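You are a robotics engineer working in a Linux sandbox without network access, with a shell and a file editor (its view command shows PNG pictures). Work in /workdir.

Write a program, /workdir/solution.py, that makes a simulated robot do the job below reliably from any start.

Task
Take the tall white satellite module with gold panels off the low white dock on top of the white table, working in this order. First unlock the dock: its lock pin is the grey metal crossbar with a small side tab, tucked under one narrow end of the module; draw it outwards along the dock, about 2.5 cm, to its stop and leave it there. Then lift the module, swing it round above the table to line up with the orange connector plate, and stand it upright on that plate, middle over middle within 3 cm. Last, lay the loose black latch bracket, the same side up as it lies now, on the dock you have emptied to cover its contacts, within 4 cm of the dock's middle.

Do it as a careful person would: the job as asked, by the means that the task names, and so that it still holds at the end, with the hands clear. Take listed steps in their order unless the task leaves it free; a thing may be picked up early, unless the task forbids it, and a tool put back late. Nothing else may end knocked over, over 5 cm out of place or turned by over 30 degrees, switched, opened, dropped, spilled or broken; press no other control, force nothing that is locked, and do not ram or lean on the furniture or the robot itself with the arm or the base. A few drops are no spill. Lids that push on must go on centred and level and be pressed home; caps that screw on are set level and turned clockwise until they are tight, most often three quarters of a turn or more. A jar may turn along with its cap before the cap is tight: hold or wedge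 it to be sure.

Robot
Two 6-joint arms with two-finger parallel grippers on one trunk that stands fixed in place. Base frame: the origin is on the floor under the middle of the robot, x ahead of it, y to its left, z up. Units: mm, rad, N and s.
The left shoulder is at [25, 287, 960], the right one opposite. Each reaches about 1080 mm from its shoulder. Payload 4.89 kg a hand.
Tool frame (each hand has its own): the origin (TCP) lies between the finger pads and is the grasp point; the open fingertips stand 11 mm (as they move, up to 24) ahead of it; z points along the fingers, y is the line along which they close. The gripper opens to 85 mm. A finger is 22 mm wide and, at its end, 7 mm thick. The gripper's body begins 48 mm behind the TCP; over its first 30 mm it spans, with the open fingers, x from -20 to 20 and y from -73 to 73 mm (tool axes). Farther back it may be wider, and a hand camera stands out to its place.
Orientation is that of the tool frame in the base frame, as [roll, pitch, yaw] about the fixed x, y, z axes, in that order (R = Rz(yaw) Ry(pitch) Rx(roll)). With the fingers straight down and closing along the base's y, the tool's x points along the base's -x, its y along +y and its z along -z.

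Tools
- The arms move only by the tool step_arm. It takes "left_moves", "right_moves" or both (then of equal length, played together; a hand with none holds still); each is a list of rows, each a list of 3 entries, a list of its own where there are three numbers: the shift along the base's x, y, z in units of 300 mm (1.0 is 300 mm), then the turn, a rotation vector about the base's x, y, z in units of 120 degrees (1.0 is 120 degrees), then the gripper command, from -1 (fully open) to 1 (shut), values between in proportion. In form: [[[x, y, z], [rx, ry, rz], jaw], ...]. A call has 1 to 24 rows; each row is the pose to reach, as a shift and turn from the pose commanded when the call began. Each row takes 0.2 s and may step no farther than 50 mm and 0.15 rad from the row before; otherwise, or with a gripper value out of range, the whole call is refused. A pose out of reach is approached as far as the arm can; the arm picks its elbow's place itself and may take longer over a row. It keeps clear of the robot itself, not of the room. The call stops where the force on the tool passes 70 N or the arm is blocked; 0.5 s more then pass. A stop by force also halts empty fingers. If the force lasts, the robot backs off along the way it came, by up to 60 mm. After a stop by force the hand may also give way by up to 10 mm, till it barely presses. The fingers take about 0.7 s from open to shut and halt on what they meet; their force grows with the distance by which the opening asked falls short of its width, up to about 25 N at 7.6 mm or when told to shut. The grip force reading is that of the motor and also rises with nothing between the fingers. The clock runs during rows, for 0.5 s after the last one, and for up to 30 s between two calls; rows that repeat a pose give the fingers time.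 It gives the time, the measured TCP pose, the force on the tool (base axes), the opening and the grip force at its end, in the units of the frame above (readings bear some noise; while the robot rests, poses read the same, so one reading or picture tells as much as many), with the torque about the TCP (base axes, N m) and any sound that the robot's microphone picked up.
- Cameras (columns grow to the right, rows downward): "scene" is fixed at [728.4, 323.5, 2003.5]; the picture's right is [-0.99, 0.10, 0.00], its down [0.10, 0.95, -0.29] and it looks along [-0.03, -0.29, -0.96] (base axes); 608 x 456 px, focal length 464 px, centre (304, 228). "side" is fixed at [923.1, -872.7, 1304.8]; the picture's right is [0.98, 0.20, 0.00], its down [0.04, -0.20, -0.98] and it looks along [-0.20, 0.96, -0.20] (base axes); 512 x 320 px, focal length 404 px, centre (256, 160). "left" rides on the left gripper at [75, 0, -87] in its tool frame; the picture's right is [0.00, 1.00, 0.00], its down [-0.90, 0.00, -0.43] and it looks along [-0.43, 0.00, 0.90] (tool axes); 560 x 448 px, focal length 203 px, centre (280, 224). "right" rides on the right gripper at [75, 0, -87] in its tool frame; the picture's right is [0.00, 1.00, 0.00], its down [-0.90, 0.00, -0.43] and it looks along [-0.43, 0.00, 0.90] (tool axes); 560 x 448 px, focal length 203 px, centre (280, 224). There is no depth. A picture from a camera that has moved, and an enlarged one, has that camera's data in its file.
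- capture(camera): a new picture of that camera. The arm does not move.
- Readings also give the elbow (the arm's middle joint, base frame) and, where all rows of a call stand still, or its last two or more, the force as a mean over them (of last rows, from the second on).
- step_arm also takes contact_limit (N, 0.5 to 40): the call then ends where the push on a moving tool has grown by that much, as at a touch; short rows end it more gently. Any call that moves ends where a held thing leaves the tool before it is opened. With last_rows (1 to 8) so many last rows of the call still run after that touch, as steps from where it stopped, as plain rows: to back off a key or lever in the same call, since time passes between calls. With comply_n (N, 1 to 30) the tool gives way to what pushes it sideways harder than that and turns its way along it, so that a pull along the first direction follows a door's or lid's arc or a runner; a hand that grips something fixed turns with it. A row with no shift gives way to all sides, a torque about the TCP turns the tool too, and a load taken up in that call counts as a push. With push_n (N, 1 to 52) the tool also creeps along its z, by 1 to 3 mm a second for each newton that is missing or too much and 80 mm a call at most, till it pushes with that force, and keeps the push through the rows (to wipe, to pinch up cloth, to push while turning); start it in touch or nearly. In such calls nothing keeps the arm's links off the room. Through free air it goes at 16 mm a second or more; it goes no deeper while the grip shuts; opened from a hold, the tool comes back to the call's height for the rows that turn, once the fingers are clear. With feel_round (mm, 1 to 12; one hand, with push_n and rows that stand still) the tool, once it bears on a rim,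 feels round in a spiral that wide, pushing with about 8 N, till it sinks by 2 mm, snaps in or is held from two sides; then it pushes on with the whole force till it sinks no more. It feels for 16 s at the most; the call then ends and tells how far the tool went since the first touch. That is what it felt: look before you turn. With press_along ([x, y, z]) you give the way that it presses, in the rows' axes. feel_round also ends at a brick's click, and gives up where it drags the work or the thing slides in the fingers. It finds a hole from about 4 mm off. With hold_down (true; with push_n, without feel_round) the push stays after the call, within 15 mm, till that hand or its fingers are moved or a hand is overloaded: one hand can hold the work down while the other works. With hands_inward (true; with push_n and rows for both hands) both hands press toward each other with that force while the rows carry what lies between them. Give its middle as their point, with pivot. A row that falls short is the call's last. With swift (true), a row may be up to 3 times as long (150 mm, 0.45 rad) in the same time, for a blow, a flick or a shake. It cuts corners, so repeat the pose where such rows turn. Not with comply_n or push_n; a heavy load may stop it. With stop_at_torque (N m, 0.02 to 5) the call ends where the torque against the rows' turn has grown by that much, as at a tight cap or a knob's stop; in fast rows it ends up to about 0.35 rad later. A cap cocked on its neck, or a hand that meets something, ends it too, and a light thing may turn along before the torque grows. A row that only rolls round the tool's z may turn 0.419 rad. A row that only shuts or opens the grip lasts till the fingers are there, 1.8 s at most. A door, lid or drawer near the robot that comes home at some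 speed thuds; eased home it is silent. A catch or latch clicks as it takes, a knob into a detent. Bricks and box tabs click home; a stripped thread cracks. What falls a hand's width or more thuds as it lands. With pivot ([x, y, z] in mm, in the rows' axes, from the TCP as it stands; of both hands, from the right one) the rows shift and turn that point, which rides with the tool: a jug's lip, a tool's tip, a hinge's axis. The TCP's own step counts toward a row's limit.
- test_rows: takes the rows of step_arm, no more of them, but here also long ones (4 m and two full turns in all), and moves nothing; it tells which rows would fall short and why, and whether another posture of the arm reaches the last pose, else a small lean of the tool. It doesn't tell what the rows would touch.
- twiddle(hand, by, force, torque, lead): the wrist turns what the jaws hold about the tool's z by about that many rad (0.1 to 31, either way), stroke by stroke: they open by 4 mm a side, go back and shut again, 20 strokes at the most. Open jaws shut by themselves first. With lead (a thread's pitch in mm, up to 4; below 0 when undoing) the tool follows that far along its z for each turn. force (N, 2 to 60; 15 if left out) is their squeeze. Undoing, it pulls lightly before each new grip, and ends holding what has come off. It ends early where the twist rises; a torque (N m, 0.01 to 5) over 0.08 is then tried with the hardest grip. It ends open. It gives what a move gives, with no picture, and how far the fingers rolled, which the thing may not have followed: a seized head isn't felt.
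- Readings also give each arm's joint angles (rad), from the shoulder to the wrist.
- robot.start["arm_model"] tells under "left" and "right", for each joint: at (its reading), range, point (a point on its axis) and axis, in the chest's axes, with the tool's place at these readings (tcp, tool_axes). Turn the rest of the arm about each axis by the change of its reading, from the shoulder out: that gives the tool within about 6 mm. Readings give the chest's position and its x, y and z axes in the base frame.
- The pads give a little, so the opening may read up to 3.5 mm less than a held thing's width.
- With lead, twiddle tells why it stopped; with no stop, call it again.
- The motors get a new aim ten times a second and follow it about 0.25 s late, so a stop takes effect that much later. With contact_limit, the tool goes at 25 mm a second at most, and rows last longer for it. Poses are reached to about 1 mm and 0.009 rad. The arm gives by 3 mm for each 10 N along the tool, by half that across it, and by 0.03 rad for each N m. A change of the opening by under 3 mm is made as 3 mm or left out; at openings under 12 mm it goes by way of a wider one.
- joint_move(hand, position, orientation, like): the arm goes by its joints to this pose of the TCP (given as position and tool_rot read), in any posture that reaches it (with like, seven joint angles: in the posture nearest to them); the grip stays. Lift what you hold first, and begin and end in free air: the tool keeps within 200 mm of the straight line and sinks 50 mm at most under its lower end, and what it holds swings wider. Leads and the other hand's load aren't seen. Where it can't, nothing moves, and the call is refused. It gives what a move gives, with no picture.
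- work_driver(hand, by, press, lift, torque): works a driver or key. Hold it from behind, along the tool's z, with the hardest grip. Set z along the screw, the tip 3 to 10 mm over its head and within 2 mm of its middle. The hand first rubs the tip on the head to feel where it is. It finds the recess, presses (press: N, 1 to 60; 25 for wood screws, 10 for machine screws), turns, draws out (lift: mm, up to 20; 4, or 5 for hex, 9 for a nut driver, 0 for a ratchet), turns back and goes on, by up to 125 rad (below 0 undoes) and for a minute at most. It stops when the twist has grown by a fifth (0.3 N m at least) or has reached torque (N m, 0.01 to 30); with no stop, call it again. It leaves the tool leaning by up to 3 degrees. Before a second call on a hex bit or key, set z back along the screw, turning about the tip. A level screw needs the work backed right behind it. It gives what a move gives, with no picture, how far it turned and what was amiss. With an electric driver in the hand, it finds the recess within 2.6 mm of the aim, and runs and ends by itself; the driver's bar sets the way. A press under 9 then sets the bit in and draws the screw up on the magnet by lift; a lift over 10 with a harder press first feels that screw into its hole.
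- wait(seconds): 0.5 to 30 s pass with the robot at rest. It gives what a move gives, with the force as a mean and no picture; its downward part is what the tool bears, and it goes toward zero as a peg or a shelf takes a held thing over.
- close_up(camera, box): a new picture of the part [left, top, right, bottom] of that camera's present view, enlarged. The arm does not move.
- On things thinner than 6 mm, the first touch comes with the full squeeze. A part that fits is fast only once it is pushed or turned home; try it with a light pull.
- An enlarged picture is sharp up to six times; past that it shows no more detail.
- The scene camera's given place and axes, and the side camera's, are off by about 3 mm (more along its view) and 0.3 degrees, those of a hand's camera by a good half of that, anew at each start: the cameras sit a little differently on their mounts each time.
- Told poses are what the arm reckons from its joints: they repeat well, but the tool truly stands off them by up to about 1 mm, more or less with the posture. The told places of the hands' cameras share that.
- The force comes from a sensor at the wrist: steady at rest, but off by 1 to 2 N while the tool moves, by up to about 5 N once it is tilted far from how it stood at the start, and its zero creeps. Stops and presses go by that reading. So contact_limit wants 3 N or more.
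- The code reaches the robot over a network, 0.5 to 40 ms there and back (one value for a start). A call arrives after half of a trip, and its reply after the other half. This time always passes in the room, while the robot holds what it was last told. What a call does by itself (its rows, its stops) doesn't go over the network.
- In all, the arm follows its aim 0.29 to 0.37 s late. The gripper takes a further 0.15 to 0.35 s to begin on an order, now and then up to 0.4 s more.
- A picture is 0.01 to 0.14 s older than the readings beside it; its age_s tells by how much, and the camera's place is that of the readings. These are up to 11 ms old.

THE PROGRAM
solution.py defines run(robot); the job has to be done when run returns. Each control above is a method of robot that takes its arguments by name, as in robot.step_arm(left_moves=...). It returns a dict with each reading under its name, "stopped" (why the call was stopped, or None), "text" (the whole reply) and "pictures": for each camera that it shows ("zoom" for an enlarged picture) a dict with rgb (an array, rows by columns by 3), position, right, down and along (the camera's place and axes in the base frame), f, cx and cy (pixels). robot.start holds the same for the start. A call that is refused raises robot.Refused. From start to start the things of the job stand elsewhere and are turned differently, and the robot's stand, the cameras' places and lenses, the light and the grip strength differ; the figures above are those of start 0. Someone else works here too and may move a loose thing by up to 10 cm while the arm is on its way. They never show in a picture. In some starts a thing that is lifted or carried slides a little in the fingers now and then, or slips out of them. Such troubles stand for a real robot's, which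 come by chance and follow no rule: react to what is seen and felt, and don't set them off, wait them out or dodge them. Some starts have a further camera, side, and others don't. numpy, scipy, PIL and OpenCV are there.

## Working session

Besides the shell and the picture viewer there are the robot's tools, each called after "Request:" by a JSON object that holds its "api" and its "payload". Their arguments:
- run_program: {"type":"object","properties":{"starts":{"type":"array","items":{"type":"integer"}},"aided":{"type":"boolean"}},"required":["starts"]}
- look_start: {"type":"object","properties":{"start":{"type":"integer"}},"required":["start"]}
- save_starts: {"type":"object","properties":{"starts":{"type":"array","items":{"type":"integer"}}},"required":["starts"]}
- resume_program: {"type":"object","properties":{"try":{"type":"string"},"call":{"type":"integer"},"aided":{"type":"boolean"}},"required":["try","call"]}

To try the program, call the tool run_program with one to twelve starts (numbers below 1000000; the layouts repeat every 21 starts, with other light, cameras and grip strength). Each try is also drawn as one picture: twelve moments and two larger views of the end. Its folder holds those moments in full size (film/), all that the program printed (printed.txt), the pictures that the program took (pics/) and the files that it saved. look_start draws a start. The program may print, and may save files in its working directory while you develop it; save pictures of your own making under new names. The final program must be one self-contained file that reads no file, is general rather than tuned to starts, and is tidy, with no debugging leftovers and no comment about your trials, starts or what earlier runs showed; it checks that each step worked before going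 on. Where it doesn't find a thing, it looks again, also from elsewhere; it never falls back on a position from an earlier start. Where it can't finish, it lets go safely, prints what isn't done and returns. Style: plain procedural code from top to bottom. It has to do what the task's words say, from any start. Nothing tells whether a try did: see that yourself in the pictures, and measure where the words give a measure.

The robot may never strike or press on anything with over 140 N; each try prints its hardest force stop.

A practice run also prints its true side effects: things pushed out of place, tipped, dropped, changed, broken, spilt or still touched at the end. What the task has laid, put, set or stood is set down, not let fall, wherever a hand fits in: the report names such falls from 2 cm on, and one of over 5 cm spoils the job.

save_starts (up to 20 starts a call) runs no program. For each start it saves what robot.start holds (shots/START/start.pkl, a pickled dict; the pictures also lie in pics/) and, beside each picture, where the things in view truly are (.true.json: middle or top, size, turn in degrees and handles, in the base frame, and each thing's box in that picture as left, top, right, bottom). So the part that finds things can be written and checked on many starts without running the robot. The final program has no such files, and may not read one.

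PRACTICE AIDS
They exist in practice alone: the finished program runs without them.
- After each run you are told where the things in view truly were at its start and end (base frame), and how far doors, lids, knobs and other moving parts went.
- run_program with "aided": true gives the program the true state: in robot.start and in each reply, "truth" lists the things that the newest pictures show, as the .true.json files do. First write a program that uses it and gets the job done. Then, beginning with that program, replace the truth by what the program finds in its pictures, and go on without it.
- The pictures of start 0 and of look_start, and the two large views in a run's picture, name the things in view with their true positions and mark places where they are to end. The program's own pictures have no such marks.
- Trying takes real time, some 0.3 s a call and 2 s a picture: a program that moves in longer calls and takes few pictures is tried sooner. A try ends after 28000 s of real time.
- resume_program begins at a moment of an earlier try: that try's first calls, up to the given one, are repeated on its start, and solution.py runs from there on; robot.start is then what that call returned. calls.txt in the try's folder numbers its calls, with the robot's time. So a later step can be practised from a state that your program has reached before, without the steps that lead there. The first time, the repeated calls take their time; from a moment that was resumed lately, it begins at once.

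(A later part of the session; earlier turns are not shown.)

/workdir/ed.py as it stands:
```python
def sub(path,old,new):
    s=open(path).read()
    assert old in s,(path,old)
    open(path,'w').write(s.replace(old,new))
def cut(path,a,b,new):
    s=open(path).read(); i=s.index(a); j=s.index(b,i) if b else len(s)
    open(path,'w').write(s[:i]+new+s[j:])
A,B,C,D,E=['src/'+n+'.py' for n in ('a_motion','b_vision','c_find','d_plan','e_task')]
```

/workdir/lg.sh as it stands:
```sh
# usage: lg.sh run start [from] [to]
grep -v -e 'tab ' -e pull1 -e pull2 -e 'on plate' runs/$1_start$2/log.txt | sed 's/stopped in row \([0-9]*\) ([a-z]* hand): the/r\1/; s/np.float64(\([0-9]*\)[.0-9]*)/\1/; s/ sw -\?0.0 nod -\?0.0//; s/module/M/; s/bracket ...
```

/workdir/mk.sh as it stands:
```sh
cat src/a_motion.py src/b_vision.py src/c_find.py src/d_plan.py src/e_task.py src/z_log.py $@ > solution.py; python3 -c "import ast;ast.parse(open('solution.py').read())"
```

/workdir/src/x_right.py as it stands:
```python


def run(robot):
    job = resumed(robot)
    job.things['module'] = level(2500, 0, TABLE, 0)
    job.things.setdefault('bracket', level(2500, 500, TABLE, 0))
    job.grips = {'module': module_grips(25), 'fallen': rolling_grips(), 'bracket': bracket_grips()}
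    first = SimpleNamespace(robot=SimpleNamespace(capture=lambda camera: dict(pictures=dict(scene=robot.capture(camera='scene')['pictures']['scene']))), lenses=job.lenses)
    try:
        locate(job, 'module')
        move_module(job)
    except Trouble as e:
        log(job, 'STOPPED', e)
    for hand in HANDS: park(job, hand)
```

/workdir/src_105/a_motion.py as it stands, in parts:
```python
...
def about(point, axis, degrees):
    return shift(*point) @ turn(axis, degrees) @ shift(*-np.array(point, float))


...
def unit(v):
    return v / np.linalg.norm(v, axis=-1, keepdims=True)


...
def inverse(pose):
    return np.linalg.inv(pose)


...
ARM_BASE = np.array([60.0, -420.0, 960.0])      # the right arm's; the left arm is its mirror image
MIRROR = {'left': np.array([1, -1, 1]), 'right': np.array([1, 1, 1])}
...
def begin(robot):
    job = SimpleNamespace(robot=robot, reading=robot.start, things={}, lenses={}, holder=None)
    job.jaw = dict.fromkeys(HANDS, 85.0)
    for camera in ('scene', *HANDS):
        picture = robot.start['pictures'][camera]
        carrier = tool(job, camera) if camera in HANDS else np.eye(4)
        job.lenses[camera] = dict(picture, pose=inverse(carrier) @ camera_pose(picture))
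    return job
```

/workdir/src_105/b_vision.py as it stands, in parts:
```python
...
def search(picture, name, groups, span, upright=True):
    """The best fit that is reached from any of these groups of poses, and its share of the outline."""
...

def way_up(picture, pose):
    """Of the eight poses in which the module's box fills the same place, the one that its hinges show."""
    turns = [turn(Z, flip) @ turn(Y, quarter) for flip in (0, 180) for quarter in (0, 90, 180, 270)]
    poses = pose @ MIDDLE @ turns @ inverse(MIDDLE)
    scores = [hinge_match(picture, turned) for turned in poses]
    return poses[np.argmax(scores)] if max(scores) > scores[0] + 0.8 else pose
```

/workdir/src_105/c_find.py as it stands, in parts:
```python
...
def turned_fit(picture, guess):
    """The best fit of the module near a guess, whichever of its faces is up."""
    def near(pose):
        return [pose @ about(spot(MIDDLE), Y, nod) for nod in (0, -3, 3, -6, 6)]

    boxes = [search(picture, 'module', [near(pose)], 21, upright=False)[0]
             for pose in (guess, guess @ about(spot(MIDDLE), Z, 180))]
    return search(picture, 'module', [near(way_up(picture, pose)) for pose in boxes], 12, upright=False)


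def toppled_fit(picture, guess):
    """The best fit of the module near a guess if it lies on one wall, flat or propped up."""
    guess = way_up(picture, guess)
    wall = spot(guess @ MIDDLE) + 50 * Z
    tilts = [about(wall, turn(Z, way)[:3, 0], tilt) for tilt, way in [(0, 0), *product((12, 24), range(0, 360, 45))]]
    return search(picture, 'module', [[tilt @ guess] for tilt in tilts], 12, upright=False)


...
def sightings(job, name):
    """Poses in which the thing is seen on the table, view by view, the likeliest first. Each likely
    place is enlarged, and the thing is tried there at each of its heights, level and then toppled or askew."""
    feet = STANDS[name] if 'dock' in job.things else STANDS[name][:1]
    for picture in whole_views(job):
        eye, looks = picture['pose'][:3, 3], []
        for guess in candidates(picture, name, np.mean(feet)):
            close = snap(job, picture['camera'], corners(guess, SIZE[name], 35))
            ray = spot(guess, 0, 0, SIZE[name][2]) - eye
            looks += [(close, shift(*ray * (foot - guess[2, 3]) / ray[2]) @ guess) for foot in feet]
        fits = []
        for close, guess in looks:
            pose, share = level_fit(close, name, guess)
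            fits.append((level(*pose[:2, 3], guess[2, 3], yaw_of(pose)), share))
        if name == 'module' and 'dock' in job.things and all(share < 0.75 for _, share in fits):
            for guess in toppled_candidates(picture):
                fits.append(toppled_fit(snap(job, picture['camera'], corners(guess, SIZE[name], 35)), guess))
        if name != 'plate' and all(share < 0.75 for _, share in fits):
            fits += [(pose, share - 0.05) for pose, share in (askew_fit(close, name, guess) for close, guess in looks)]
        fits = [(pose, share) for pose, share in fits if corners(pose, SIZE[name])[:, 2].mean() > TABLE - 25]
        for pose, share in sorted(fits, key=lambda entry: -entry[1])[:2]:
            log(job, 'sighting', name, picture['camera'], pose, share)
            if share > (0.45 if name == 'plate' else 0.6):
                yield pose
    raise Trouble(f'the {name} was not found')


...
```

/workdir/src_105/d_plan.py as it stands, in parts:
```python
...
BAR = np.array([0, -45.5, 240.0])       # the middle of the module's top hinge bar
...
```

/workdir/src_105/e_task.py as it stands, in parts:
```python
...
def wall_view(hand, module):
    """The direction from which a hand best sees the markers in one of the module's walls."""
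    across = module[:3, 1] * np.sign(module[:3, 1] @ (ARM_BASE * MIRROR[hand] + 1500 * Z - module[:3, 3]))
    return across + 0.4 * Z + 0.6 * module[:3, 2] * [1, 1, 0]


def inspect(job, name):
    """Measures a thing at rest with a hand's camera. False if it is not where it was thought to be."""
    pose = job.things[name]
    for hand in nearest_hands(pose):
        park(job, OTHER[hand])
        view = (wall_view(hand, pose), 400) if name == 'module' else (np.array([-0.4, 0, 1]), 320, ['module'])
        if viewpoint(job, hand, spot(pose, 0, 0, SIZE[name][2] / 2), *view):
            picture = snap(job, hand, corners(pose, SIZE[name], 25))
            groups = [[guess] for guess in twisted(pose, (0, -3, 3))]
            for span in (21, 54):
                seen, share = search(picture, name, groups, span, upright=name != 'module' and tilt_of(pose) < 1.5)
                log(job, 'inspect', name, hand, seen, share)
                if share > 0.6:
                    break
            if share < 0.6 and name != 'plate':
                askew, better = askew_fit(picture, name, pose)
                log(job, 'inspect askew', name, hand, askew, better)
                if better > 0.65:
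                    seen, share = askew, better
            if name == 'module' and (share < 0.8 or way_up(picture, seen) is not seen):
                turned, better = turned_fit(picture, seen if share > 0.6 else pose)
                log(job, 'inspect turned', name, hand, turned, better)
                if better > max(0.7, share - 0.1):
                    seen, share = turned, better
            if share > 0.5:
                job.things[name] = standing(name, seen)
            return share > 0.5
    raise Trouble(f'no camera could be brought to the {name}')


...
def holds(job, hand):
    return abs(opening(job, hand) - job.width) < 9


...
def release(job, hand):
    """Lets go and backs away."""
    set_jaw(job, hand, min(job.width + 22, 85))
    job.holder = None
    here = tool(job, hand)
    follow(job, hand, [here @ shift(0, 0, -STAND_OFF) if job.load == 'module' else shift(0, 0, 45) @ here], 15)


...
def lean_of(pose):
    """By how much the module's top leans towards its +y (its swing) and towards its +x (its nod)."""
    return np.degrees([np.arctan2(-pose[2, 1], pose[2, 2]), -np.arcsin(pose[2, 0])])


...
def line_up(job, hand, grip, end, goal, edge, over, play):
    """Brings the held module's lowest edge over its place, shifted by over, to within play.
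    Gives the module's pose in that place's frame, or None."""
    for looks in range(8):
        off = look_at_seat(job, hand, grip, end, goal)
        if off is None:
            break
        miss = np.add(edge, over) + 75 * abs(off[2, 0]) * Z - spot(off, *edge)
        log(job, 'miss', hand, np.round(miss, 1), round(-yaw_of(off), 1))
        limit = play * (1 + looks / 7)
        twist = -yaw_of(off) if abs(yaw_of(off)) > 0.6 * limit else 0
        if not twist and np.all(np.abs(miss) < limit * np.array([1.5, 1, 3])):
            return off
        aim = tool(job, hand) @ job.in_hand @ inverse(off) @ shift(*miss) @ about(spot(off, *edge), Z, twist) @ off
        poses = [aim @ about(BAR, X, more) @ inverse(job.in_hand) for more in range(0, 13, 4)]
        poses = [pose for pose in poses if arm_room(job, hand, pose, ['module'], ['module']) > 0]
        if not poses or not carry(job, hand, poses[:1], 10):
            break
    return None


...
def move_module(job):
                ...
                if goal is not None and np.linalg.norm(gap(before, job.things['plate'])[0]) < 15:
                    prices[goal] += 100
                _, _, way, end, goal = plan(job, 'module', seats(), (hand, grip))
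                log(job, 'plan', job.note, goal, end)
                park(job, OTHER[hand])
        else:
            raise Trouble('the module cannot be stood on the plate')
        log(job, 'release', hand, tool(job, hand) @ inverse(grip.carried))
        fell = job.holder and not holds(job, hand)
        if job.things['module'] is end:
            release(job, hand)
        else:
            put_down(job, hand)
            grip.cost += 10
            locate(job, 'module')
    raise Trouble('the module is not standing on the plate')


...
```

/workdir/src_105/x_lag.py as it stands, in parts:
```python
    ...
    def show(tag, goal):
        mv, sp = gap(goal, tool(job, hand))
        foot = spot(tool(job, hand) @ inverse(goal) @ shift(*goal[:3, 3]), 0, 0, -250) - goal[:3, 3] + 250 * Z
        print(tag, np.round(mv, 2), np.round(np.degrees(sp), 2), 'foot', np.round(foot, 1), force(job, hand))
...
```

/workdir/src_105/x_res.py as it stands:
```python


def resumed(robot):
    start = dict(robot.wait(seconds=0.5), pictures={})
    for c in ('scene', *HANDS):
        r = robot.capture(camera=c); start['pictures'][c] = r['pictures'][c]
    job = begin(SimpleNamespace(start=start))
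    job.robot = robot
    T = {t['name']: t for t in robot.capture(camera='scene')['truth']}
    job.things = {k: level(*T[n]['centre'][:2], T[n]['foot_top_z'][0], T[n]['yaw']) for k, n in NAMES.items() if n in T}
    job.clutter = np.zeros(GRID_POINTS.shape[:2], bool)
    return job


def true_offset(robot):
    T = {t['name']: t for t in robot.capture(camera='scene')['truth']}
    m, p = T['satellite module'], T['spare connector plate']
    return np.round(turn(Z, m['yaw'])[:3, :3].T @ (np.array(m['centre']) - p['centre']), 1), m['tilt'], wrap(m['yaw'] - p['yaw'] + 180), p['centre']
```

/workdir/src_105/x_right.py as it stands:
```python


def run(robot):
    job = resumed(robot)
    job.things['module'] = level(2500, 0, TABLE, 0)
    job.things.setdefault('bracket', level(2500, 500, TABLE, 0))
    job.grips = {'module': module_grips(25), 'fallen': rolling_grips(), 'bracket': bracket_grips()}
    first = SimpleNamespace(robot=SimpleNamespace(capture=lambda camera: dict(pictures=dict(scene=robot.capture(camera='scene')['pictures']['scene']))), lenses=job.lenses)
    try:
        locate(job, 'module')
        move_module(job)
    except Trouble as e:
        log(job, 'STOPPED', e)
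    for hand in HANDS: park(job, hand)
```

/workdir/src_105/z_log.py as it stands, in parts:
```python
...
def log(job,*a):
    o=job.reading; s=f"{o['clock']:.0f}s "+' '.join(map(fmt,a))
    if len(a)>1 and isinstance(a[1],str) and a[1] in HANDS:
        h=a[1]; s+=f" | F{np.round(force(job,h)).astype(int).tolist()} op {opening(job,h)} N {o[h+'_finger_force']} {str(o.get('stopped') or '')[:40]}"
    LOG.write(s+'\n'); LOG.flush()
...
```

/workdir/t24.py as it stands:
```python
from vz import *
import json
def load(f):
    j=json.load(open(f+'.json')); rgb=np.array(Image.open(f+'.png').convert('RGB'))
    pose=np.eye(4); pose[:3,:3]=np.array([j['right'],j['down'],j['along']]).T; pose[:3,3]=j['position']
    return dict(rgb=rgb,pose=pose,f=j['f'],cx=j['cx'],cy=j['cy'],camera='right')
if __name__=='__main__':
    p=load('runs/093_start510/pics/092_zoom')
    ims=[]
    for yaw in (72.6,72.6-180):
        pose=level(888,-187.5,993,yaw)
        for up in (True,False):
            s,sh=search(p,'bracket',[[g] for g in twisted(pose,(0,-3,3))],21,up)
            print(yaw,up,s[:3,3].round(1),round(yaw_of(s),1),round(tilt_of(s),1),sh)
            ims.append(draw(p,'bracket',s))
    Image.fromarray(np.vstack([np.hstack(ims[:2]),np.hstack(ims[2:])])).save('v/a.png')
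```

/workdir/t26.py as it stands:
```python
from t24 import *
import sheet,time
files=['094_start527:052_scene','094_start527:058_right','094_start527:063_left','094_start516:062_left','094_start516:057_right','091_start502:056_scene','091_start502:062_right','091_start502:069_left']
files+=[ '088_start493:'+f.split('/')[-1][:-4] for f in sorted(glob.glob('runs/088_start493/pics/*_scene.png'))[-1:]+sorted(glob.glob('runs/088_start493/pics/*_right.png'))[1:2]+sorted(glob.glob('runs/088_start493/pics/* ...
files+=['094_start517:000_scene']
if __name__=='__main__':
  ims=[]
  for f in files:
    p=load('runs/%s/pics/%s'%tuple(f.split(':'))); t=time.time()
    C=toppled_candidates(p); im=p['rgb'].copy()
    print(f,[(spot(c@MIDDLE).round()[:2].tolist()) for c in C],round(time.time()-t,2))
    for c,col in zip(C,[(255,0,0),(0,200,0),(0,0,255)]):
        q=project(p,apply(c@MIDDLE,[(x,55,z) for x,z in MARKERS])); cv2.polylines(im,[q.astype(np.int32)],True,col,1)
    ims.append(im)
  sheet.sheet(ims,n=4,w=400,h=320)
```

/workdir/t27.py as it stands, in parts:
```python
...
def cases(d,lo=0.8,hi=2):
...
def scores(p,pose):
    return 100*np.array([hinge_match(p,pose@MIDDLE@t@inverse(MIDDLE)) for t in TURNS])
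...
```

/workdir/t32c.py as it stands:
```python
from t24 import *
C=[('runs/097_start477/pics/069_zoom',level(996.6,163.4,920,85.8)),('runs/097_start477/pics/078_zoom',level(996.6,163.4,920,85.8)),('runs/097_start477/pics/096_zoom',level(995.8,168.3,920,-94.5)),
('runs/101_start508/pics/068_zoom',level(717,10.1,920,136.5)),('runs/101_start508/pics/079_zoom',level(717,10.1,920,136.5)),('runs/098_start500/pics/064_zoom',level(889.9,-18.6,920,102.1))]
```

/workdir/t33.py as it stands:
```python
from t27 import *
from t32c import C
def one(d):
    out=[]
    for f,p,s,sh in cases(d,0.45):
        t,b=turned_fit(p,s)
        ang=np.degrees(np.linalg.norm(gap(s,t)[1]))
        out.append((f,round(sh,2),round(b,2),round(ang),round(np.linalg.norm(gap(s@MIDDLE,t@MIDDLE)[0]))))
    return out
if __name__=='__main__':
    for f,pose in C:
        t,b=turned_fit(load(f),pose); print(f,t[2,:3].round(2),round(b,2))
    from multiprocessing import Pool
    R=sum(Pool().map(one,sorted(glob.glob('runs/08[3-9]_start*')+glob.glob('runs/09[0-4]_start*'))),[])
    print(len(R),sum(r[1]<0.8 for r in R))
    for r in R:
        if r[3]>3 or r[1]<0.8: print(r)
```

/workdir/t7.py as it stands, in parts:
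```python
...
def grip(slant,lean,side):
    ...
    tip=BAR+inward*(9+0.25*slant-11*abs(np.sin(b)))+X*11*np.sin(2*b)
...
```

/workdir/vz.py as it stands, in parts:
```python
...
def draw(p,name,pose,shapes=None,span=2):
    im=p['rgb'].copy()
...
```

View /workdir/v/a.png

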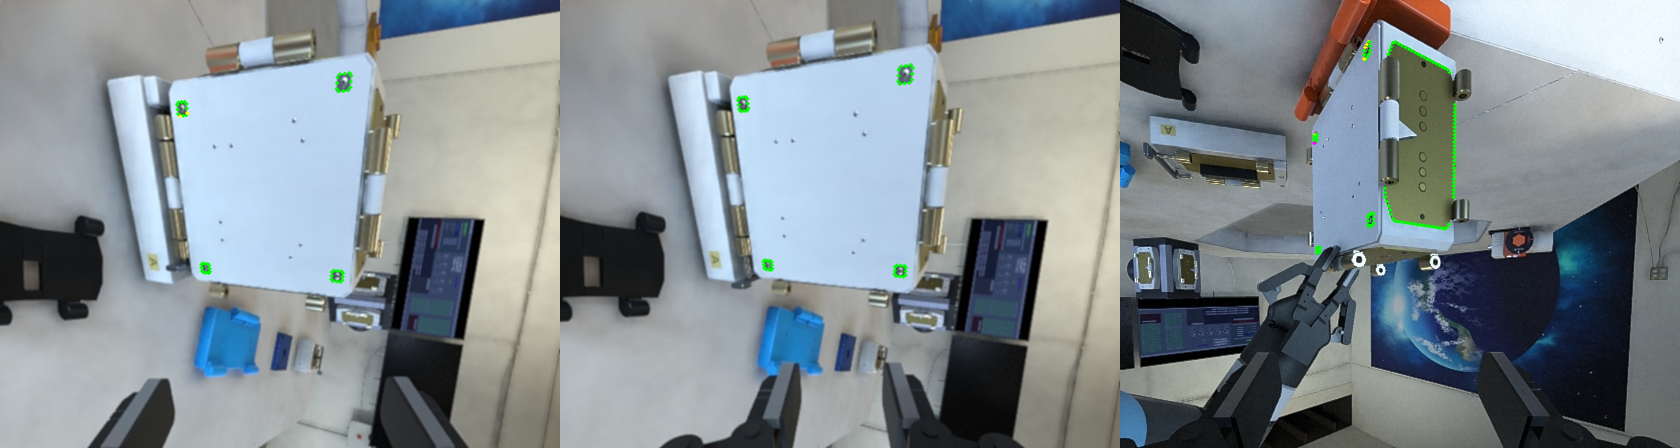

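```bash
cd /workdir; cat > /tmp/e.py <<'E'
import sys; sys.path.insert(0,'/workdir')
from ed import *
sub(C,'''def way_up(picture, pose):
    """Of the eight poses in which the module's box fills the same place, the one that its hinges show."""
''','''def way_up(picture, pose, doubt):
    """Of the eight poses in which the module's box fills the same place, the one that its hinges show.
    The given pose has the benefit of so much doubt."""
''')
sub(C,"max(scores) > scores[0] + 0.8","max(scores) > scores[0] + doubt")
sub(C,"near(way_up(picture, pose))","near(way_up(picture, pose, 2.2))")
sub(C,"guess = way_up(picture, guess)","guess = way_up(picture, guess, 0)")
sub(C,"if name == 'module' and 'dock' in job.things and all(","if name == 'module' and job.dropped and all(")
sub(E,"""            if name == 'module' and (share < 0.8 or way_up(picture, seen) is not seen):
""","""            if name == 'module' and job.dropped and (share < 0.8 or way_up(picture, seen, 2.2) is not seen):
""")
sub(A,"things={}, lenses={}, holder=None)","things={}, lenses={}, holder=None, dropped=False)")
sub(E,"""        fell = job.holder and not holds(job, hand)
        if job.things['module'] is end:
            release(job, hand)
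        else:
""","""        fell = job.holder and not holds(job, hand)
        if job.things['module'] is end:
            release(job, hand)
        else:
            job.dropped = True
""")
sub(E,"""    across = module[:3, 1] * np.sign(module[:3, 1] @ (ARM_BASE * MIRROR[hand] + 1500 * Z - module[:3, 3]))
    return across + 0.4 * Z + 0.6 * module[:3, 2] * [1, 1, 0]
""","""    homeward = unit((ARM_BASE * MIRROR[hand] - module[:3, 3]) * [1, 1, 0])
    across = module[:3, 1] * np.sign(module[:3, 1] @ (homeward + 2 * Z))
    return across + 0.4 * Z + 0.6 * across[2] * homeward
""")
sub('src/x_right.py',"    try:\n","    job.dropped = True\n    try:\n")
E
python3 /tmp/e.py; sh mk.sh; sed -i "s#glob.glob('runs/09\[0-4\]_start\*')#glob.glob('runs/09[0-4]_start*')+glob.glob('runs/105_start*')#" t33.py; time python3 t33.py | awk 'NR<8 || $4+0>8'; python3 t26.py 2>&1 | tail -12
```

```text
runs/097_start477/pics/069_zoom [1.   0.01 0.  ] 1.0
runs/097_start477/pics/078_zoom [1.   0.01 0.  ] 1.0
runs/097_start477/pics/096_zoom [1.   0.01 0.  ] 1.0
runs/101_start508/pics/068_zoom [ 1.    0.01 -0.06] 0.94
runs/101_start508/pics/079_zoom [ 1.    0.01 -0.06] 0.92
runs/098_start500/pics/064_zoom [ 1.  0. -0.] 1.0
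406 41
('runs/083_start190/pics/229_zoom', 0.46, 0.6, 91, 6)
('runs/086_start458/pics/058_zoom', 0.5, 1.0, 9, 14)
('runs/092_start435/pics/076_zoom', 0.56, 0.6, 90, 5)
('runs/092_start477/pics/062_zoom', 0.65, 1.0, 178, 8)
('runs/092_start477/pics/071_zoom', 0.79, 1.0, 179, 2)
('runs/093_start505/pics/078_zoom', 0.47, 0.39, 91, 1)
('runs/093_start508/pics/060_zoom', 0.59, 0.92, 180, 1)
('runs/093_start508/pics/073_zoom', 0.57, 0.91, 180, 1)
('runs/105_start531/pics/070_zoom', 0.96, 0.85, 90, 1)
('runs/105_start531/pics/101_zoom', 0.73, 0.67, 90, 1)
('runs/105_start538/pics/096_zoom', 1.0, 0.85, 179, 2)
094_start527:052_scene [[646.0, -78.0]] 0.21
094_start527:058_right [[642.0, -82.0]] 0.11
094_start527:063_left [[646.0, -78.0]] 0.11
094_start516:062_left [[978.0, 138.0]] 0.11
094_start516:057_right [[510.0, -82.0]] 0.11
091_start502:056_scene [[898.0, 378.0]] 0.11
091_start502:062_right [[846.0, 250.0]] 0.11
091_start502:069_left [[950.0, 330.0]] 0.11
088_start493:076_scene [[642.0, 22.0]] 0.11
088_start493:063_right [[646.0, 26.0]] 0.11
088_start493:069_left [[646.0, 30.0]] 0.11
094_start517:000_scene [[846.0, -514.0]] 0.11Traceback (most recent call last):
  File "/tmp/e.py", line 3, in <module>
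    sub(C,'''def way_up(picture, pose):
    ~~~^^^^^^^^^^^^^^^^^^^^^^^^^^^^^^^^
        """Of the eight poses in which the module's box fills the same place, the one that its hinges show."""
        ^^^^^^^^^^^^^^^^^^^^^^^^^^^^^^^^^^^^^^^^^^^^^^^^^^^^^^^^^^^^^^^^^^^^^^^^^^^^^^^^^^^^^^^^^^^^^^^^^^^^^^
    ...<2 lines>...
        The given pose has the benefit of so much doubt."""
        ^^^^^^^^^^^^^^^^^^^^^^^^^^^^^^^^^^^^^^^^^^^^^^^^^^^
    ''')
    ^^^^
  File "/workdir/ed.py", line 3, in sub
    assert old in s,(path,old)
           ^^^^^^^^
AssertionError: ('src/c_find.py', 'def way_up(picture, pose):\n    """Of the eight poses in which the module\'s box fills the same place, the one that its hinges show."""\n')

real	1m24.725s
user	2m35.015s
sys	0m0.920s
```

```bash
cd /workdir; grep -n "^def way_up\|^def turned_fit\|^def toppled_fit" src/*.py; sed -i "s/^sub(C,'''def way_up/sub(B,'''def way_up/; s/^sub(C,\"max(scores)/sub(B,\"max(scores)/" /tmp/e.py; python3 /tmp/e.py && sh mk.sh && time python3 t33.py | awk 'NR<8 || $4+0>8'; python3 - <<'E'
import sys; sys.path.insert(0,'/workdir')
from t27 import *
from multiprocessing import Pool
R=sorted(sum(map(one,sorted(glob.glob('runs/105_start*'))),[]),key=lambda r:r[0])
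for r in R[:6]: print(round(r[0]),*r[1:4])
E
```

```text
src/b_vision.py:254:def way_up(picture, pose):
src/c_find.py:54:def turned_fit(picture, guess):
src/c_find.py:64:def toppled_fit(picture, guess):
runs/097_start477/pics/069_zoom [1.   0.01 0.  ] 1.0
runs/097_start477/pics/078_zoom [1.   0.01 0.  ] 1.0
runs/097_start477/pics/096_zoom [1.   0.01 0.  ] 1.0
runs/101_start508/pics/068_zoom [ 1.    0.01 -0.06] 0.94
runs/101_start508/pics/079_zoom [ 1.    0.01 -0.06] 0.92
runs/098_start500/pics/064_zoom [ 1.  0. -0.] 1.0
406 41
('runs/083_start190/pics/229_zoom', 0.46, 0.6, 91, 6)
('runs/086_start458/pics/058_zoom', 0.5, 1.0, 9, 14)
('runs/086_start460/pics/082_zoom', 0.6, 0.83, 179, 11)
('runs/092_start435/pics/076_zoom', 0.56, 0.6, 90, 5)
('runs/092_start477/pics/062_zoom', 0.65, 1.0, 178, 8)
('runs/092_start477/pics/071_zoom', 0.79, 1.0, 179, 2)
('runs/093_start508/pics/060_zoom', 0.59, 0.92, 180, 1)
('runs/093_start508/pics/073_zoom', 0.57, 0.91, 180, 1)
('runs/105_start531/pics/101_zoom', 0.73, 0.67, 90, 1)
-156 runs/105_start538/pics/096_zoom [ 203.  -81. -359.  -78.  359.   81. -203.   78.] [0.01 0.93 0.36]
-106 runs/105_start531/pics/070_zoom [ 176.  163.  -75.  281.   75. -163. -176. -281.] [-0.81 -0.45  0.38]
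-2 runs/105_start531/pics/062_zoom [ 215.  174.  -71.  217.   71. -174. -215. -217.] [-0.81 -0.45  0.37]
19 runs/105_start533/pics/016_zoom [ 351.  332.  -94.  166.   94. -332. -351. -166.] [-0.17 -0.91  0.37]
32 runs/105_start533/pics/032_zoom [ 396.  365.  -73.  114.   73. -365. -396. -114.] [-0.16 -0.92  0.37]
33 runs/105_start536/pics/070_zoom [ 256.  223. -171.  140.  171. -223. -256. -140.] [ 0.81 -0.46  0.35]
real	1m16.039s
user	2m25.839s
sys	0m0.707s
```

```bash
cd /workdir; cat > t38.py <<'E'
from t27 import *
ims=[]
for d,k in (('runs/086_start460','082'),('runs/105_start538','096')):
  for f,p,s,sh in cases(d,0.45):
    if f[-8:-5]!=k: continue
    t,b=turned_fit(p,s)
    print(f,round(sh,2),(scores(p,s)/100).round(1),b,(scores(p,t)/100).round(1),t[2,:3].round(2))
    ims+=[draw(p,'module',s),draw(p,'module',t)]
Image.fromarray(np.vstack([np.hstack(ims[:2]),np.hstack(ims[2:])])).save('v/a.png')
E
python3 t38.py; grep -n "inspect module" runs/086_start460/log.txt
```

```text
runs/086_start460/pics/082_zoom 0.6 [ 0.3 -0.9 -1.3 -1.2  1.3  0.9 -0.3  1.2] 0.8333333333333334 [ 0.3  1.   1.3  0.3 -1.3 -1.  -0.3 -0.3] [-0.08  0.09  0.99]
runs/105_start538/pics/096_zoom 1.0 [ 2.  -0.8 -3.6 -0.8  3.6  0.8 -2.   0.8] 1.0 [ 2.  -0.8 -3.6 -0.8  3.6  0.8 -2.   0.8] [-0.  0.  1.]
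4:16s inspect module left [890.7 94.7 975.5 yaw -106.9 sw 0.4 nod -0.1] 1.00
9:36s inspect module left [891.0 94.9 975.2 yaw -107.1 sw 0.3 nod -0.0] 1.00
43:155s inspect module left [753.3 541.2 947.1 yaw -156.7 sw -0.0 nod -0.3] 1.00
53:213s inspect module left [753.3 540.2 947.1 yaw -156.9 sw -0.1 nod -0.2] 0.92
```

View /workdir/v/a.png

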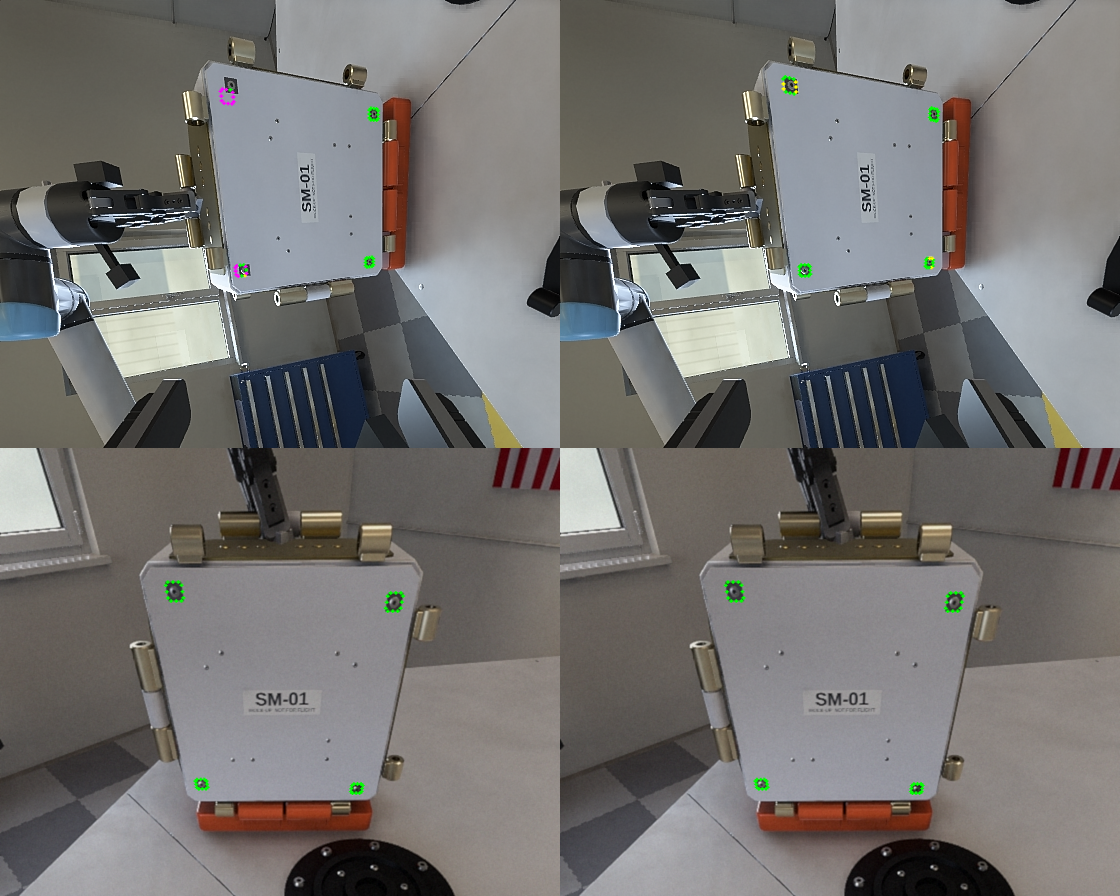

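```bash
cd /workdir; sed -i 's/if better > max(0.7, share - 0.1):/if better > max(0.7, share - 0.05):/' src/e_task.py; python3 fin.py /tmp/final.py; awk '$2>244 && $2<258' runs/105_start531/calls.txt; awk '$2>79 && $2<95' runs/105_start532/calls.txt; grep sighting runs/105_start532/log.txt runs/105_start531/log.txt | tail -12 | cut -c1-140; sh mk.sh src/x_res.py src/x_right.py
```

```text
unused def run
1513 lines; longest 120
92 245.2 s step_arm
93 246.9 s step_arm
94 248.5 s step_arm
95 250.4 s step_arm
96 253.5 s step_arm
97 256.8 s step_arm
98 256.8 s capture
99 257.4 s close_up
100 257.4 s close_up
101 257.5 s close_up
43 81.3 s step_arm
44 83.0 s step_arm
45 84.9 s step_arm
46 89.1 s step_arm
47 92.2 s step_arm
runs/105_start532/log.txt:8s sighting bracket scene [638.5 -404.7 920.0 yaw -20.6 sw -0.0 nod -0.0] 0.84
runs/105_start532/log.txt:39s sighting plate scene [818.9 -3.7 920.0 yaw -109.6 sw -0.0 nod -0.0] 0.83
runs/105_start532/log.txt:95s sighting module scene [821.3 -448.9 920.0 yaw 72.7 sw -0.0 nod -0.0] 0.40
runs/105_start532/log.txt:95s sighting module scene [820.2 -444.3 947.0 yaw 72.7 sw -0.0 nod -0.0] 0.39
runs/105_start532/log.txt:132s sighting module right [933.0 -57.8 996.1 yaw -108.3 sw 93.8 nod -0.3] 0.76
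runs/105_start531/log.txt:6s sighting module scene [894.7 -185.2 975.0 yaw -107.7 sw -0.0 nod -0.0] 0.91
runs/105_start531/log.txt:6s sighting plate scene [702.5 96.5 920.0 yaw -30.7 sw -0.0 nod -0.0] 0.76
runs/105_start531/log.txt:6s sighting bracket scene [694.1 -181.5 920.0 yaw -34.7 sw -0.0 nod -0.0] 0.97
runs/105_start531/log.txt:43s sighting plate scene [702.5 96.5 920.0 yaw -30.7 sw -0.0 nod -0.0] 0.76
runs/105_start531/log.txt:163s sighting module scene [915.8 -1.0 920.0 yaw -26.7 sw -0.0 nod -0.0] 0.74
runs/105_start531/log.txt:207s sighting plate scene [701.9 96.2 920.0 yaw -29.7 sw -0.0 nod -0.0] 0.70
runs/105_start531/log.txt:257s sighting module scene [825.5 233.2 979.1 yaw -98.5 sw 86.8 nod 0.6] 0.88
```

Request:
{"api": "resume_program", "payload": {"try": "105_start531", "call": 97, "aided": true}}

```text
start 531: the program ran to its end; ended at 275 s after 16 calls; force stops 0; side effects: module tipped; module was dropped, not set down; picture: runs/106_start531/film.png
truly, at the start (base frame, mm): corner dock lock pin middle [860.0, -246.0, 985.0], slid to 26.0 (shut 0.0, open 26.0); satellite module middle [892.0, -189.0, 1100.0], turned -107.0 degrees; spare connector plate middle [700.0, 91.0, 942.0], turned -30.0 degrees; small latch bracket middle [692.0, -188.0, 930.0], turned -34.0 degrees; corner dock middle [892.0, -189.0, 956.0], turned -107.0 degrees
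truly, at the end (base frame, mm): corner dock lock pin middle [852.0, -271.0, 985.0], slid to -0.0 (shut 0.0, open 26.0); satellite module middle [944.0, 210.0, 982.0], turned -98.0 degrees; spare connector plate middle [697.0, 92.0, 942.0], turned -29.0 degrees; small latch bracket middle [692.0, -188.0, 930.0], turned -34.0 degrees; corner dock middle [892.0, -189.0, 956.0], turned -107.0 degrees
truly, parts that move: corner dock lock pin slides from 0 (shut) to 26 (open) mm: 26 at the start, -0 to 26 on the way, -0 at the end
```

Request:
{"api": "resume_program", "payload": {"try": "105_start532", "call": 47, "aided": true}}

```text
start 532: the program ran to its end; ended at 147 s after 21 calls; force stops 0; side effects: module tipped; module was dropped, not set down; picture: runs/107_start532/film.png
truly, at the start (base frame, mm): corner dock lock pin middle [789.0, -529.0, 985.0], slid to 26.0 (shut 0.0, open 26.0); satellite module middle [822.0, -472.0, 1100.0], turned -107.0 degrees; spare connector plate middle [813.0, 3.0, 942.0], turned -110.0 degrees; small latch bracket middle [632.0, -398.0, 930.0], turned -21.0 degrees; corner dock middle [822.0, -472.0, 956.0], turned -107.0 degrees
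truly, at the end (base frame, mm): corner dock lock pin middle [781.0, -554.0, 985.0], slid to -0.0 (shut 0.0, open 26.0); satellite module middle [1062.0, -97.0, 982.0], turned -109.0 degrees; spare connector plate middle [799.0, 9.0, 942.0], turned -111.0 degrees; small latch bracket middle [632.0, -398.0, 930.0], turned -21.0 degrees; corner dock middle [822.0, -472.0, 956.0], turned -107.0 degrees
truly, parts that move: corner dock lock pin slides from 0 (shut) to 26 (open) mm: 26 at the start, -0 to 26 on the way, -0 at the end; corner dock contact block slides from 0 (shut) to 3 (open) mm: -0 at the start, -0 to -0 on the way, -0 at the end
```

```bash
cd /workdir; sh lg.sh 106 531; sh lg.sh 107 532; ls runs/106_start531/pics runs/107_start532/pics | grep png | tr '\n' ' '
```

```text
260s sighting M scene [825.5 233.2 979.2 yaw -98.5 sw 86.8 nod 0.6] 0.88
270s inspect M L [821.0 228.6 975.2 yaw -98.2 sw 86.8 nod -0.1] 1.00
274s sighting plate scene [700.1 97.3 920.0 yaw -29.5] 0.78
274s STOPPED no arm can roll the fallen M upright
97s sighting M scene [821.3 -448.9 920.0 yaw 72.7] 0.40
97s sighting M scene [820.2 -444.3 947.0 yaw 72.7] 0.39
133s sighting M R [942.4 -57.1 987.3 yaw -108.7 sw 93.0 nod -0.1] 0.76
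140s inspect M R [941.8 -58.7 989.0 yaw -108.6 sw 93.1 nod -0.2] 1.00
146s sighting plate scene [804.5 2.0 920.0 yaw -110.5] 0.80
146s STOPPED no arm can roll the fallen M upright
125_scene.png 126_left.png 127_right.png 128_scene.png 130_scene.png 131_zoom.png 132_zoom.png 133_zoom.png 134_zoom.png 136_zoom.png 139_scene.png 140_zoom.png 062_scene.png 063_left.png 064_right.png 065_scene.png 067_scene.png 068_zoom.png 069_zoom.png 070_zoom.png 071_zoom.png 074_right.png 075_zoom.png 076_zoom.png 078_zoom.png 082_scene.png 083_zoom.png 
```

```bash
cd /workdir; cat > st2.py <<'E'
import re,glob,sys
for d in sorted(glob.glob('runs/0[6-9]?_start*')+glob.glob('runs/1??_start*')):
    try: L=open(d+'/log.txt').read().split('\n')
    except: continue
    W=[];tag=''
    for l in L+[' release ']:
        if ' plan ' in l: tag=re.sub(r'np.float64|[() \'\[\]]','',l.split('plan')[1].split('])')[0])[-24:]
        m=re.search(r'sw (-?[\d.]+) nod.*slid \[ *(-?[\d.]+) +(-?[\d.]+) +(-?[\d.]+) *\] (-?[\d.]+)',l)
        if m: W.append((float(m[1]),float(m[5]),float(m[4])))
        if ' touch ' in l or ' release ' in l or ' back ' in l:
            t=[a-b for a,b,_ in W]
            if len(t)>1 and max(t)-min(t)>3 and W[-1][0]>1.5: print(d[5:],tag,l.split()[1:2],' '.join(f'{a:.0f}/{b:.0f}/{c:.0f}' for a,b,c in W))
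            W=[]
E
python3 st2.py | cut -c1-170
```

```text
060_start337 66666666667,l,35,20,66,0 ['touch'] 20/7/-4 16/7/-4 16/7/-4
060_start339 4.535,l,30,20,0,0 ['touch'] 8/5/-4 10/11/-7 10/11/-6
060_start349 57.447,r,30,40,0,0 ['touch'] 9/-1/4 2/-2/2 2/-2/2 2/-2/2 1/-2/2 0/-3/2 4/-0/1 0/0/1 12/2/2 12/2/2
060_start349 57.447,r,30,40,0,0 ['touch'] 11/2/1 2/1/1 2/1/1 2/1/1 1/3/0 15/5/-1 15/5/-0
060_start349 57.447,r,30,40,0,0 ['touch'] 14/5/-0 2/4/-1 2/4/-1 2/4/-1 2/4/-1 2/4/-1 2/4/-1 10/13/-3 23/13/-5 16/14/-3 16/14/-3 16/14/-4
060_start349 866666666667,r,25,50,0,0 ['touch'] 10/0/2 2/-0/0 2/-1/0 2/-1/-0 2/-1/0 11/11/-1 20/10/-1 19/8/-2 18/8/-2
062_start363 000000000003,r,30,10,0,0 ['touch'] 18/6/-8 14/7/-8 20/13/-9 20/13/-9
062_start369 50.295,r,30,30,0,0 ['touch'] 9/0/-0 2/0/-0 2/1/0 2/0/-0 2/0/-0 2/-0/-0 2/2/-0 16/8/-3 9/8/-3 10/8/-3
062_start369 50.295,r,30,30,0,0 ['touch'] 9/8/-3 3/8/-2 2/8/-3 2/8/-3 2/8/-3 2/8/-3 9/17/-6 22/21/-8 19/22/-8 20/23/-8 20/23/-8
062_start369 50.295,r,30,30,0,0 ['release'] 20/22/-8 3/23/-8 2/22/-8 2/22/-8 2/22/-7 2/22/-8 12/35/-11
063_start369  ['touch'] 9/0/-0 3/0/-0 2/0/-0 2/0/-0 2/0/-0 2/0/-0 2/0/-0 -0/0/-0 14/4/-2 10/7/-2 10/7/-2
063_start369  ['touch'] 9/7/-2 3/7/-2 2/7/-2 2/6/-2 2/6/-2 2/6/-2 2/6/-2 -0/6/-2 16/11/-4 12/11/-4 12/11/-4
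063_start369  ['touch'] 12/11/-4 3/11/-4 2/10/-4 2/10/-4 2/10/-4 2/10/-4 2/10/-4 -0/10/-4 20/19/-7 18/21/-7 20/23/-8 20/24/-8 20/24/-8
064_start349  ['touch'] 8/-2/-0 2/-2/-1 2/-2/-1 2/-2/-1 2/-2/-1 2/-2/-1 -0/-2/-2 12/-2/-2 12/-1/-1 12/-1/-2
064_start349  ['touch'] 12/-1/-2 2/-1/-2 2/-1/-2 2/-2/-2 1/-3/-3 1/-2/-2 1/-3/-2 -0/-3/-2 10/-3/-3 11/-3/-2 11/-3/-2
064_start349  ['touch'] 10/-3/-2 3/-3/-2 2/-4/-3 1/-4/-2 1/-4/-3 1/-5/-3 1/-5/-3 1/-5/-3 -0/-5/-3 11/-4/-2 11/-4/-3
065_start330  ['touch'] 13/3/-5 2/2/-5 2/2/-5 2/1/-5 1/1/-5 1/1/-5 1/1/-6 1/1/-6 1/1/-6 -0/1/-6 11/1/-6 11/1/-5
065_start330  ['touch'] 11/1/-5 2/1/-6 2/0/-6 1/-0/-6 1/-1/-6 1/-1/-6 0/-1/-6 1/-1/-6 0/-1/-6 11/-1/-6 12/-1/-6
065_start330  ['touch'] 11/-1/-6 2/-1/-6 2/-1/-6 2/-1/-6 1/-2/-6 1/-2/-7 1/-2/-6 1/-2/-6 1/-2/-7 -0/-2/-7 10/-3/-7 10/-3/-7
066_start349  ['touch'] 8/-1/-0 2/-2/-1 2/-2/-1 2/-2/-2 1/-3/-1 1/-3/-1 1/-3/-1 -0/-3/-2 11/-3/-2 11/-2/-1
066_start349  ['touch'] 11/-2/-1 2/-2/-1 2/-3/-1 2/-3/-1 1/-4/-2 1/-4/-1 0/-4/-2 1/-4/-1 -0/-4/-2 11/-4/-2 11/-4/-1
066_start349  ['touch'] 11/-4/-2 2/-4/-3 2/-5/-2 2/-5/-2 2/-5/-2 2/-5/-2 1/-5/-2 1/-5/-2 -0/-5/-2 10/-7/-3 10/-6/-2
066_start349  ['touch'] 10/-7/-2 2/-7/-3 2/-8/-3 2/-7/-2 1/-8/-3 1/-8/-3 1/-8/-3 1/-9/-3 1/-8/-3 0/-8/-3 10/-9/-3 10/-9/-2
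067_start330  ['touch'] 12/2/-1 2/2/-2 2/1/-2 2/1/-2 1/0/-2 1/0/-2 1/-0/-2 1/-0/-2 1/-0/-2 -0/0/-2 11/-0/-2 11/0/-2
067_start330  ['touch'] 11/0/-2 2/-0/-2 2/-0/-2 2/-1/-2 1/-2/-2 1/-2/-2 1/-2/-2 1/-2/-2 -0/-2/-2 11/-2/-2 11/-2/-2
067_start330  ['touch'] 10/-2/-2 2/-2/-2 2/-2/-2 2/-3/-2 2/-3/-2 2/-3/-2 2/-3/-2 -0/-3/-3 9/-4/-2 9/-4/-2
068_start369  ['touch'] 9/1/-0 2/0/-0 2/0/-0 2/0/0 2/0/0 2/-0/-0 2/-0/0 0/1/-0 16/6/-2 11/9/-3 11/9/-3
068_start369  ['touch'] 11/9/-3 2/9/-3 2/8/-3 2/8/-3 2/8/-3 2/8/-3 2/8/-3 2/8/-3 2/11/-3 24/22/-7 19/25/-8 20/25/-8
068_start369  [] 20/25/-8 3/25/-8 2/25/-7 2/25/-7 2/25/-8 2/25/-8 2/24/-8 21/46/-13
071_start369  [] 9/1/-1 3/1/-1 2/0/-0 2/0/-0 2/0/-0 0/0/-1 10/-1/-8 18/16/-12
072_start390 100000000001,r,30,40,0,0 ['touch'] 17/5/-13 13/5/-12 13/6/-13 13/6/-13
072_start390 100000000001,r,30,40,0,0 [] 13/6/-13 2/6/-14 1/5/-14 1/4/-14 0/4/-14 -0/3/-14 -1/2/-14 -1/2/-18 -2/1/-18 -3/0/-18 -3/-0/-19 -12/-8/-40 7/-1/-63
072_start411 9333333333334,r,25,0,0,0 ['touch'] 3/1/3 3/1/3 2/1/3 3/1/3 -1/1/3 3/1/3 3/1/3
072_start411 9333333333334,r,25,0,0,0 ['touch'] 3/1/3 3/1/3 2/1/3 3/1/3 -1/1/3 4/1/3 4/1/3
073_start390  ['touch'] 17/5/-12 13/5/-13 13/6/-12
077_start422 55,r,30,0,0,0,l,25,0,0,0 ['touch'] 15/12/-11 8/12/-11 9/14/-11
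077_start427 2.191,r,30,-10,0,0 ['touch'] 13/5/-1 9/5/-1 10/6/-1 10/6/-1
077_start429 10.479,r,30,-30,0,0 ['touch'] 17/7/-7 13/7/-6 13/7/-6
078_start435 66666666667,l,30,-10,0,0 ['touch'] 10/7/-8 6/6/-8 6/7/-8
079_start444 ,35,-50,56,0,l,25,60,0,0 ['release'] 19/9/-12 16/10/-12 24/19/-20
079_start447 5.583,r,30,-20,0,0 ['touch'] 15/4/-6 13/10/-6 13/11/-7
079_start447 5.583,r,30,-20,0,0 ['release'] 13/11/-7 17/28/-13
081_start324  [] 12/0/-1 1/2/-1 11/0/1 12/1/0 10/-1/1 10/-0/1 13/-0/1 14/0/1 13/1/1 15/3/1 13/2/-0 15/4/-1 11/-0/1 13/2/-0 24/16/-6 25/16/-8 16/1/-1 17/2/-1 14/4/1 13/4/1
082_start324  [] 12/-0/-0 1/1/-1 12/9/-2 10/8/-6 14/9/-2
083_start190  [] 15/3/-7 1/4/-6 12/7/-4 18/13/-6 10/9/-5 11/10/-5 11/5/-3 18/13/-4 10/6/-1 16/12/-2 10/6/-1 16/13/-2 11/5/-3 12/6/-2 7/0/-0 7/1/-0 15/9/-1 17/11/-2 11/5/-
086_start460 783064002251,l,35,0,20,7 ['touch'] -8/-15/-24 4/-11/-21 6/-2/-1 6/-2/-1
092_start482 80479668156,l,30,10,0,10 ['touch'] 16/7/-6 13/6/-6 13/7/-6
092_start493 344309535542,l,25,20,0,3 ['touch'] 10/6/-4 6/6/-4 6/6/-4
105_start537 7082351454,r,35,20,45,10 ['release'] 18/8/-8 19/13/-9 22/16/-10 24/22/-11
105_start539 161691508094,r,30,20,0,6 ['touch'] 12/5/-4 8/5/-4 8/5/-4
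```

```bash
cd /workdir; cat > /tmp/e.py <<'E'
import sys; sys.path.insert(0,'/workdir')
from ed import *
sub(E,"""        poses = [aim @ about(BAR, X, more) @ inverse(job.in_hand) for more in range(0, 13, 4)]
""","""        # Short of reach, the hand swings the foot out, unless the module is already turning in the fingers.
        swings = (0, 4, 8, 12) if lean_of(grip.pose @ job.in_hand)[0] < 10 else (0,)
        poses = [aim @ about(BAR, X, swing) @ inverse(job.in_hand) for swing in swings]
""")
E
python3 /tmp/e.py; rm -rf src_108; cp -r src src_108; python3 fin.py final_108.py; sh mk.sh
```

```text
unused def run
1515 lines; longest 120
```

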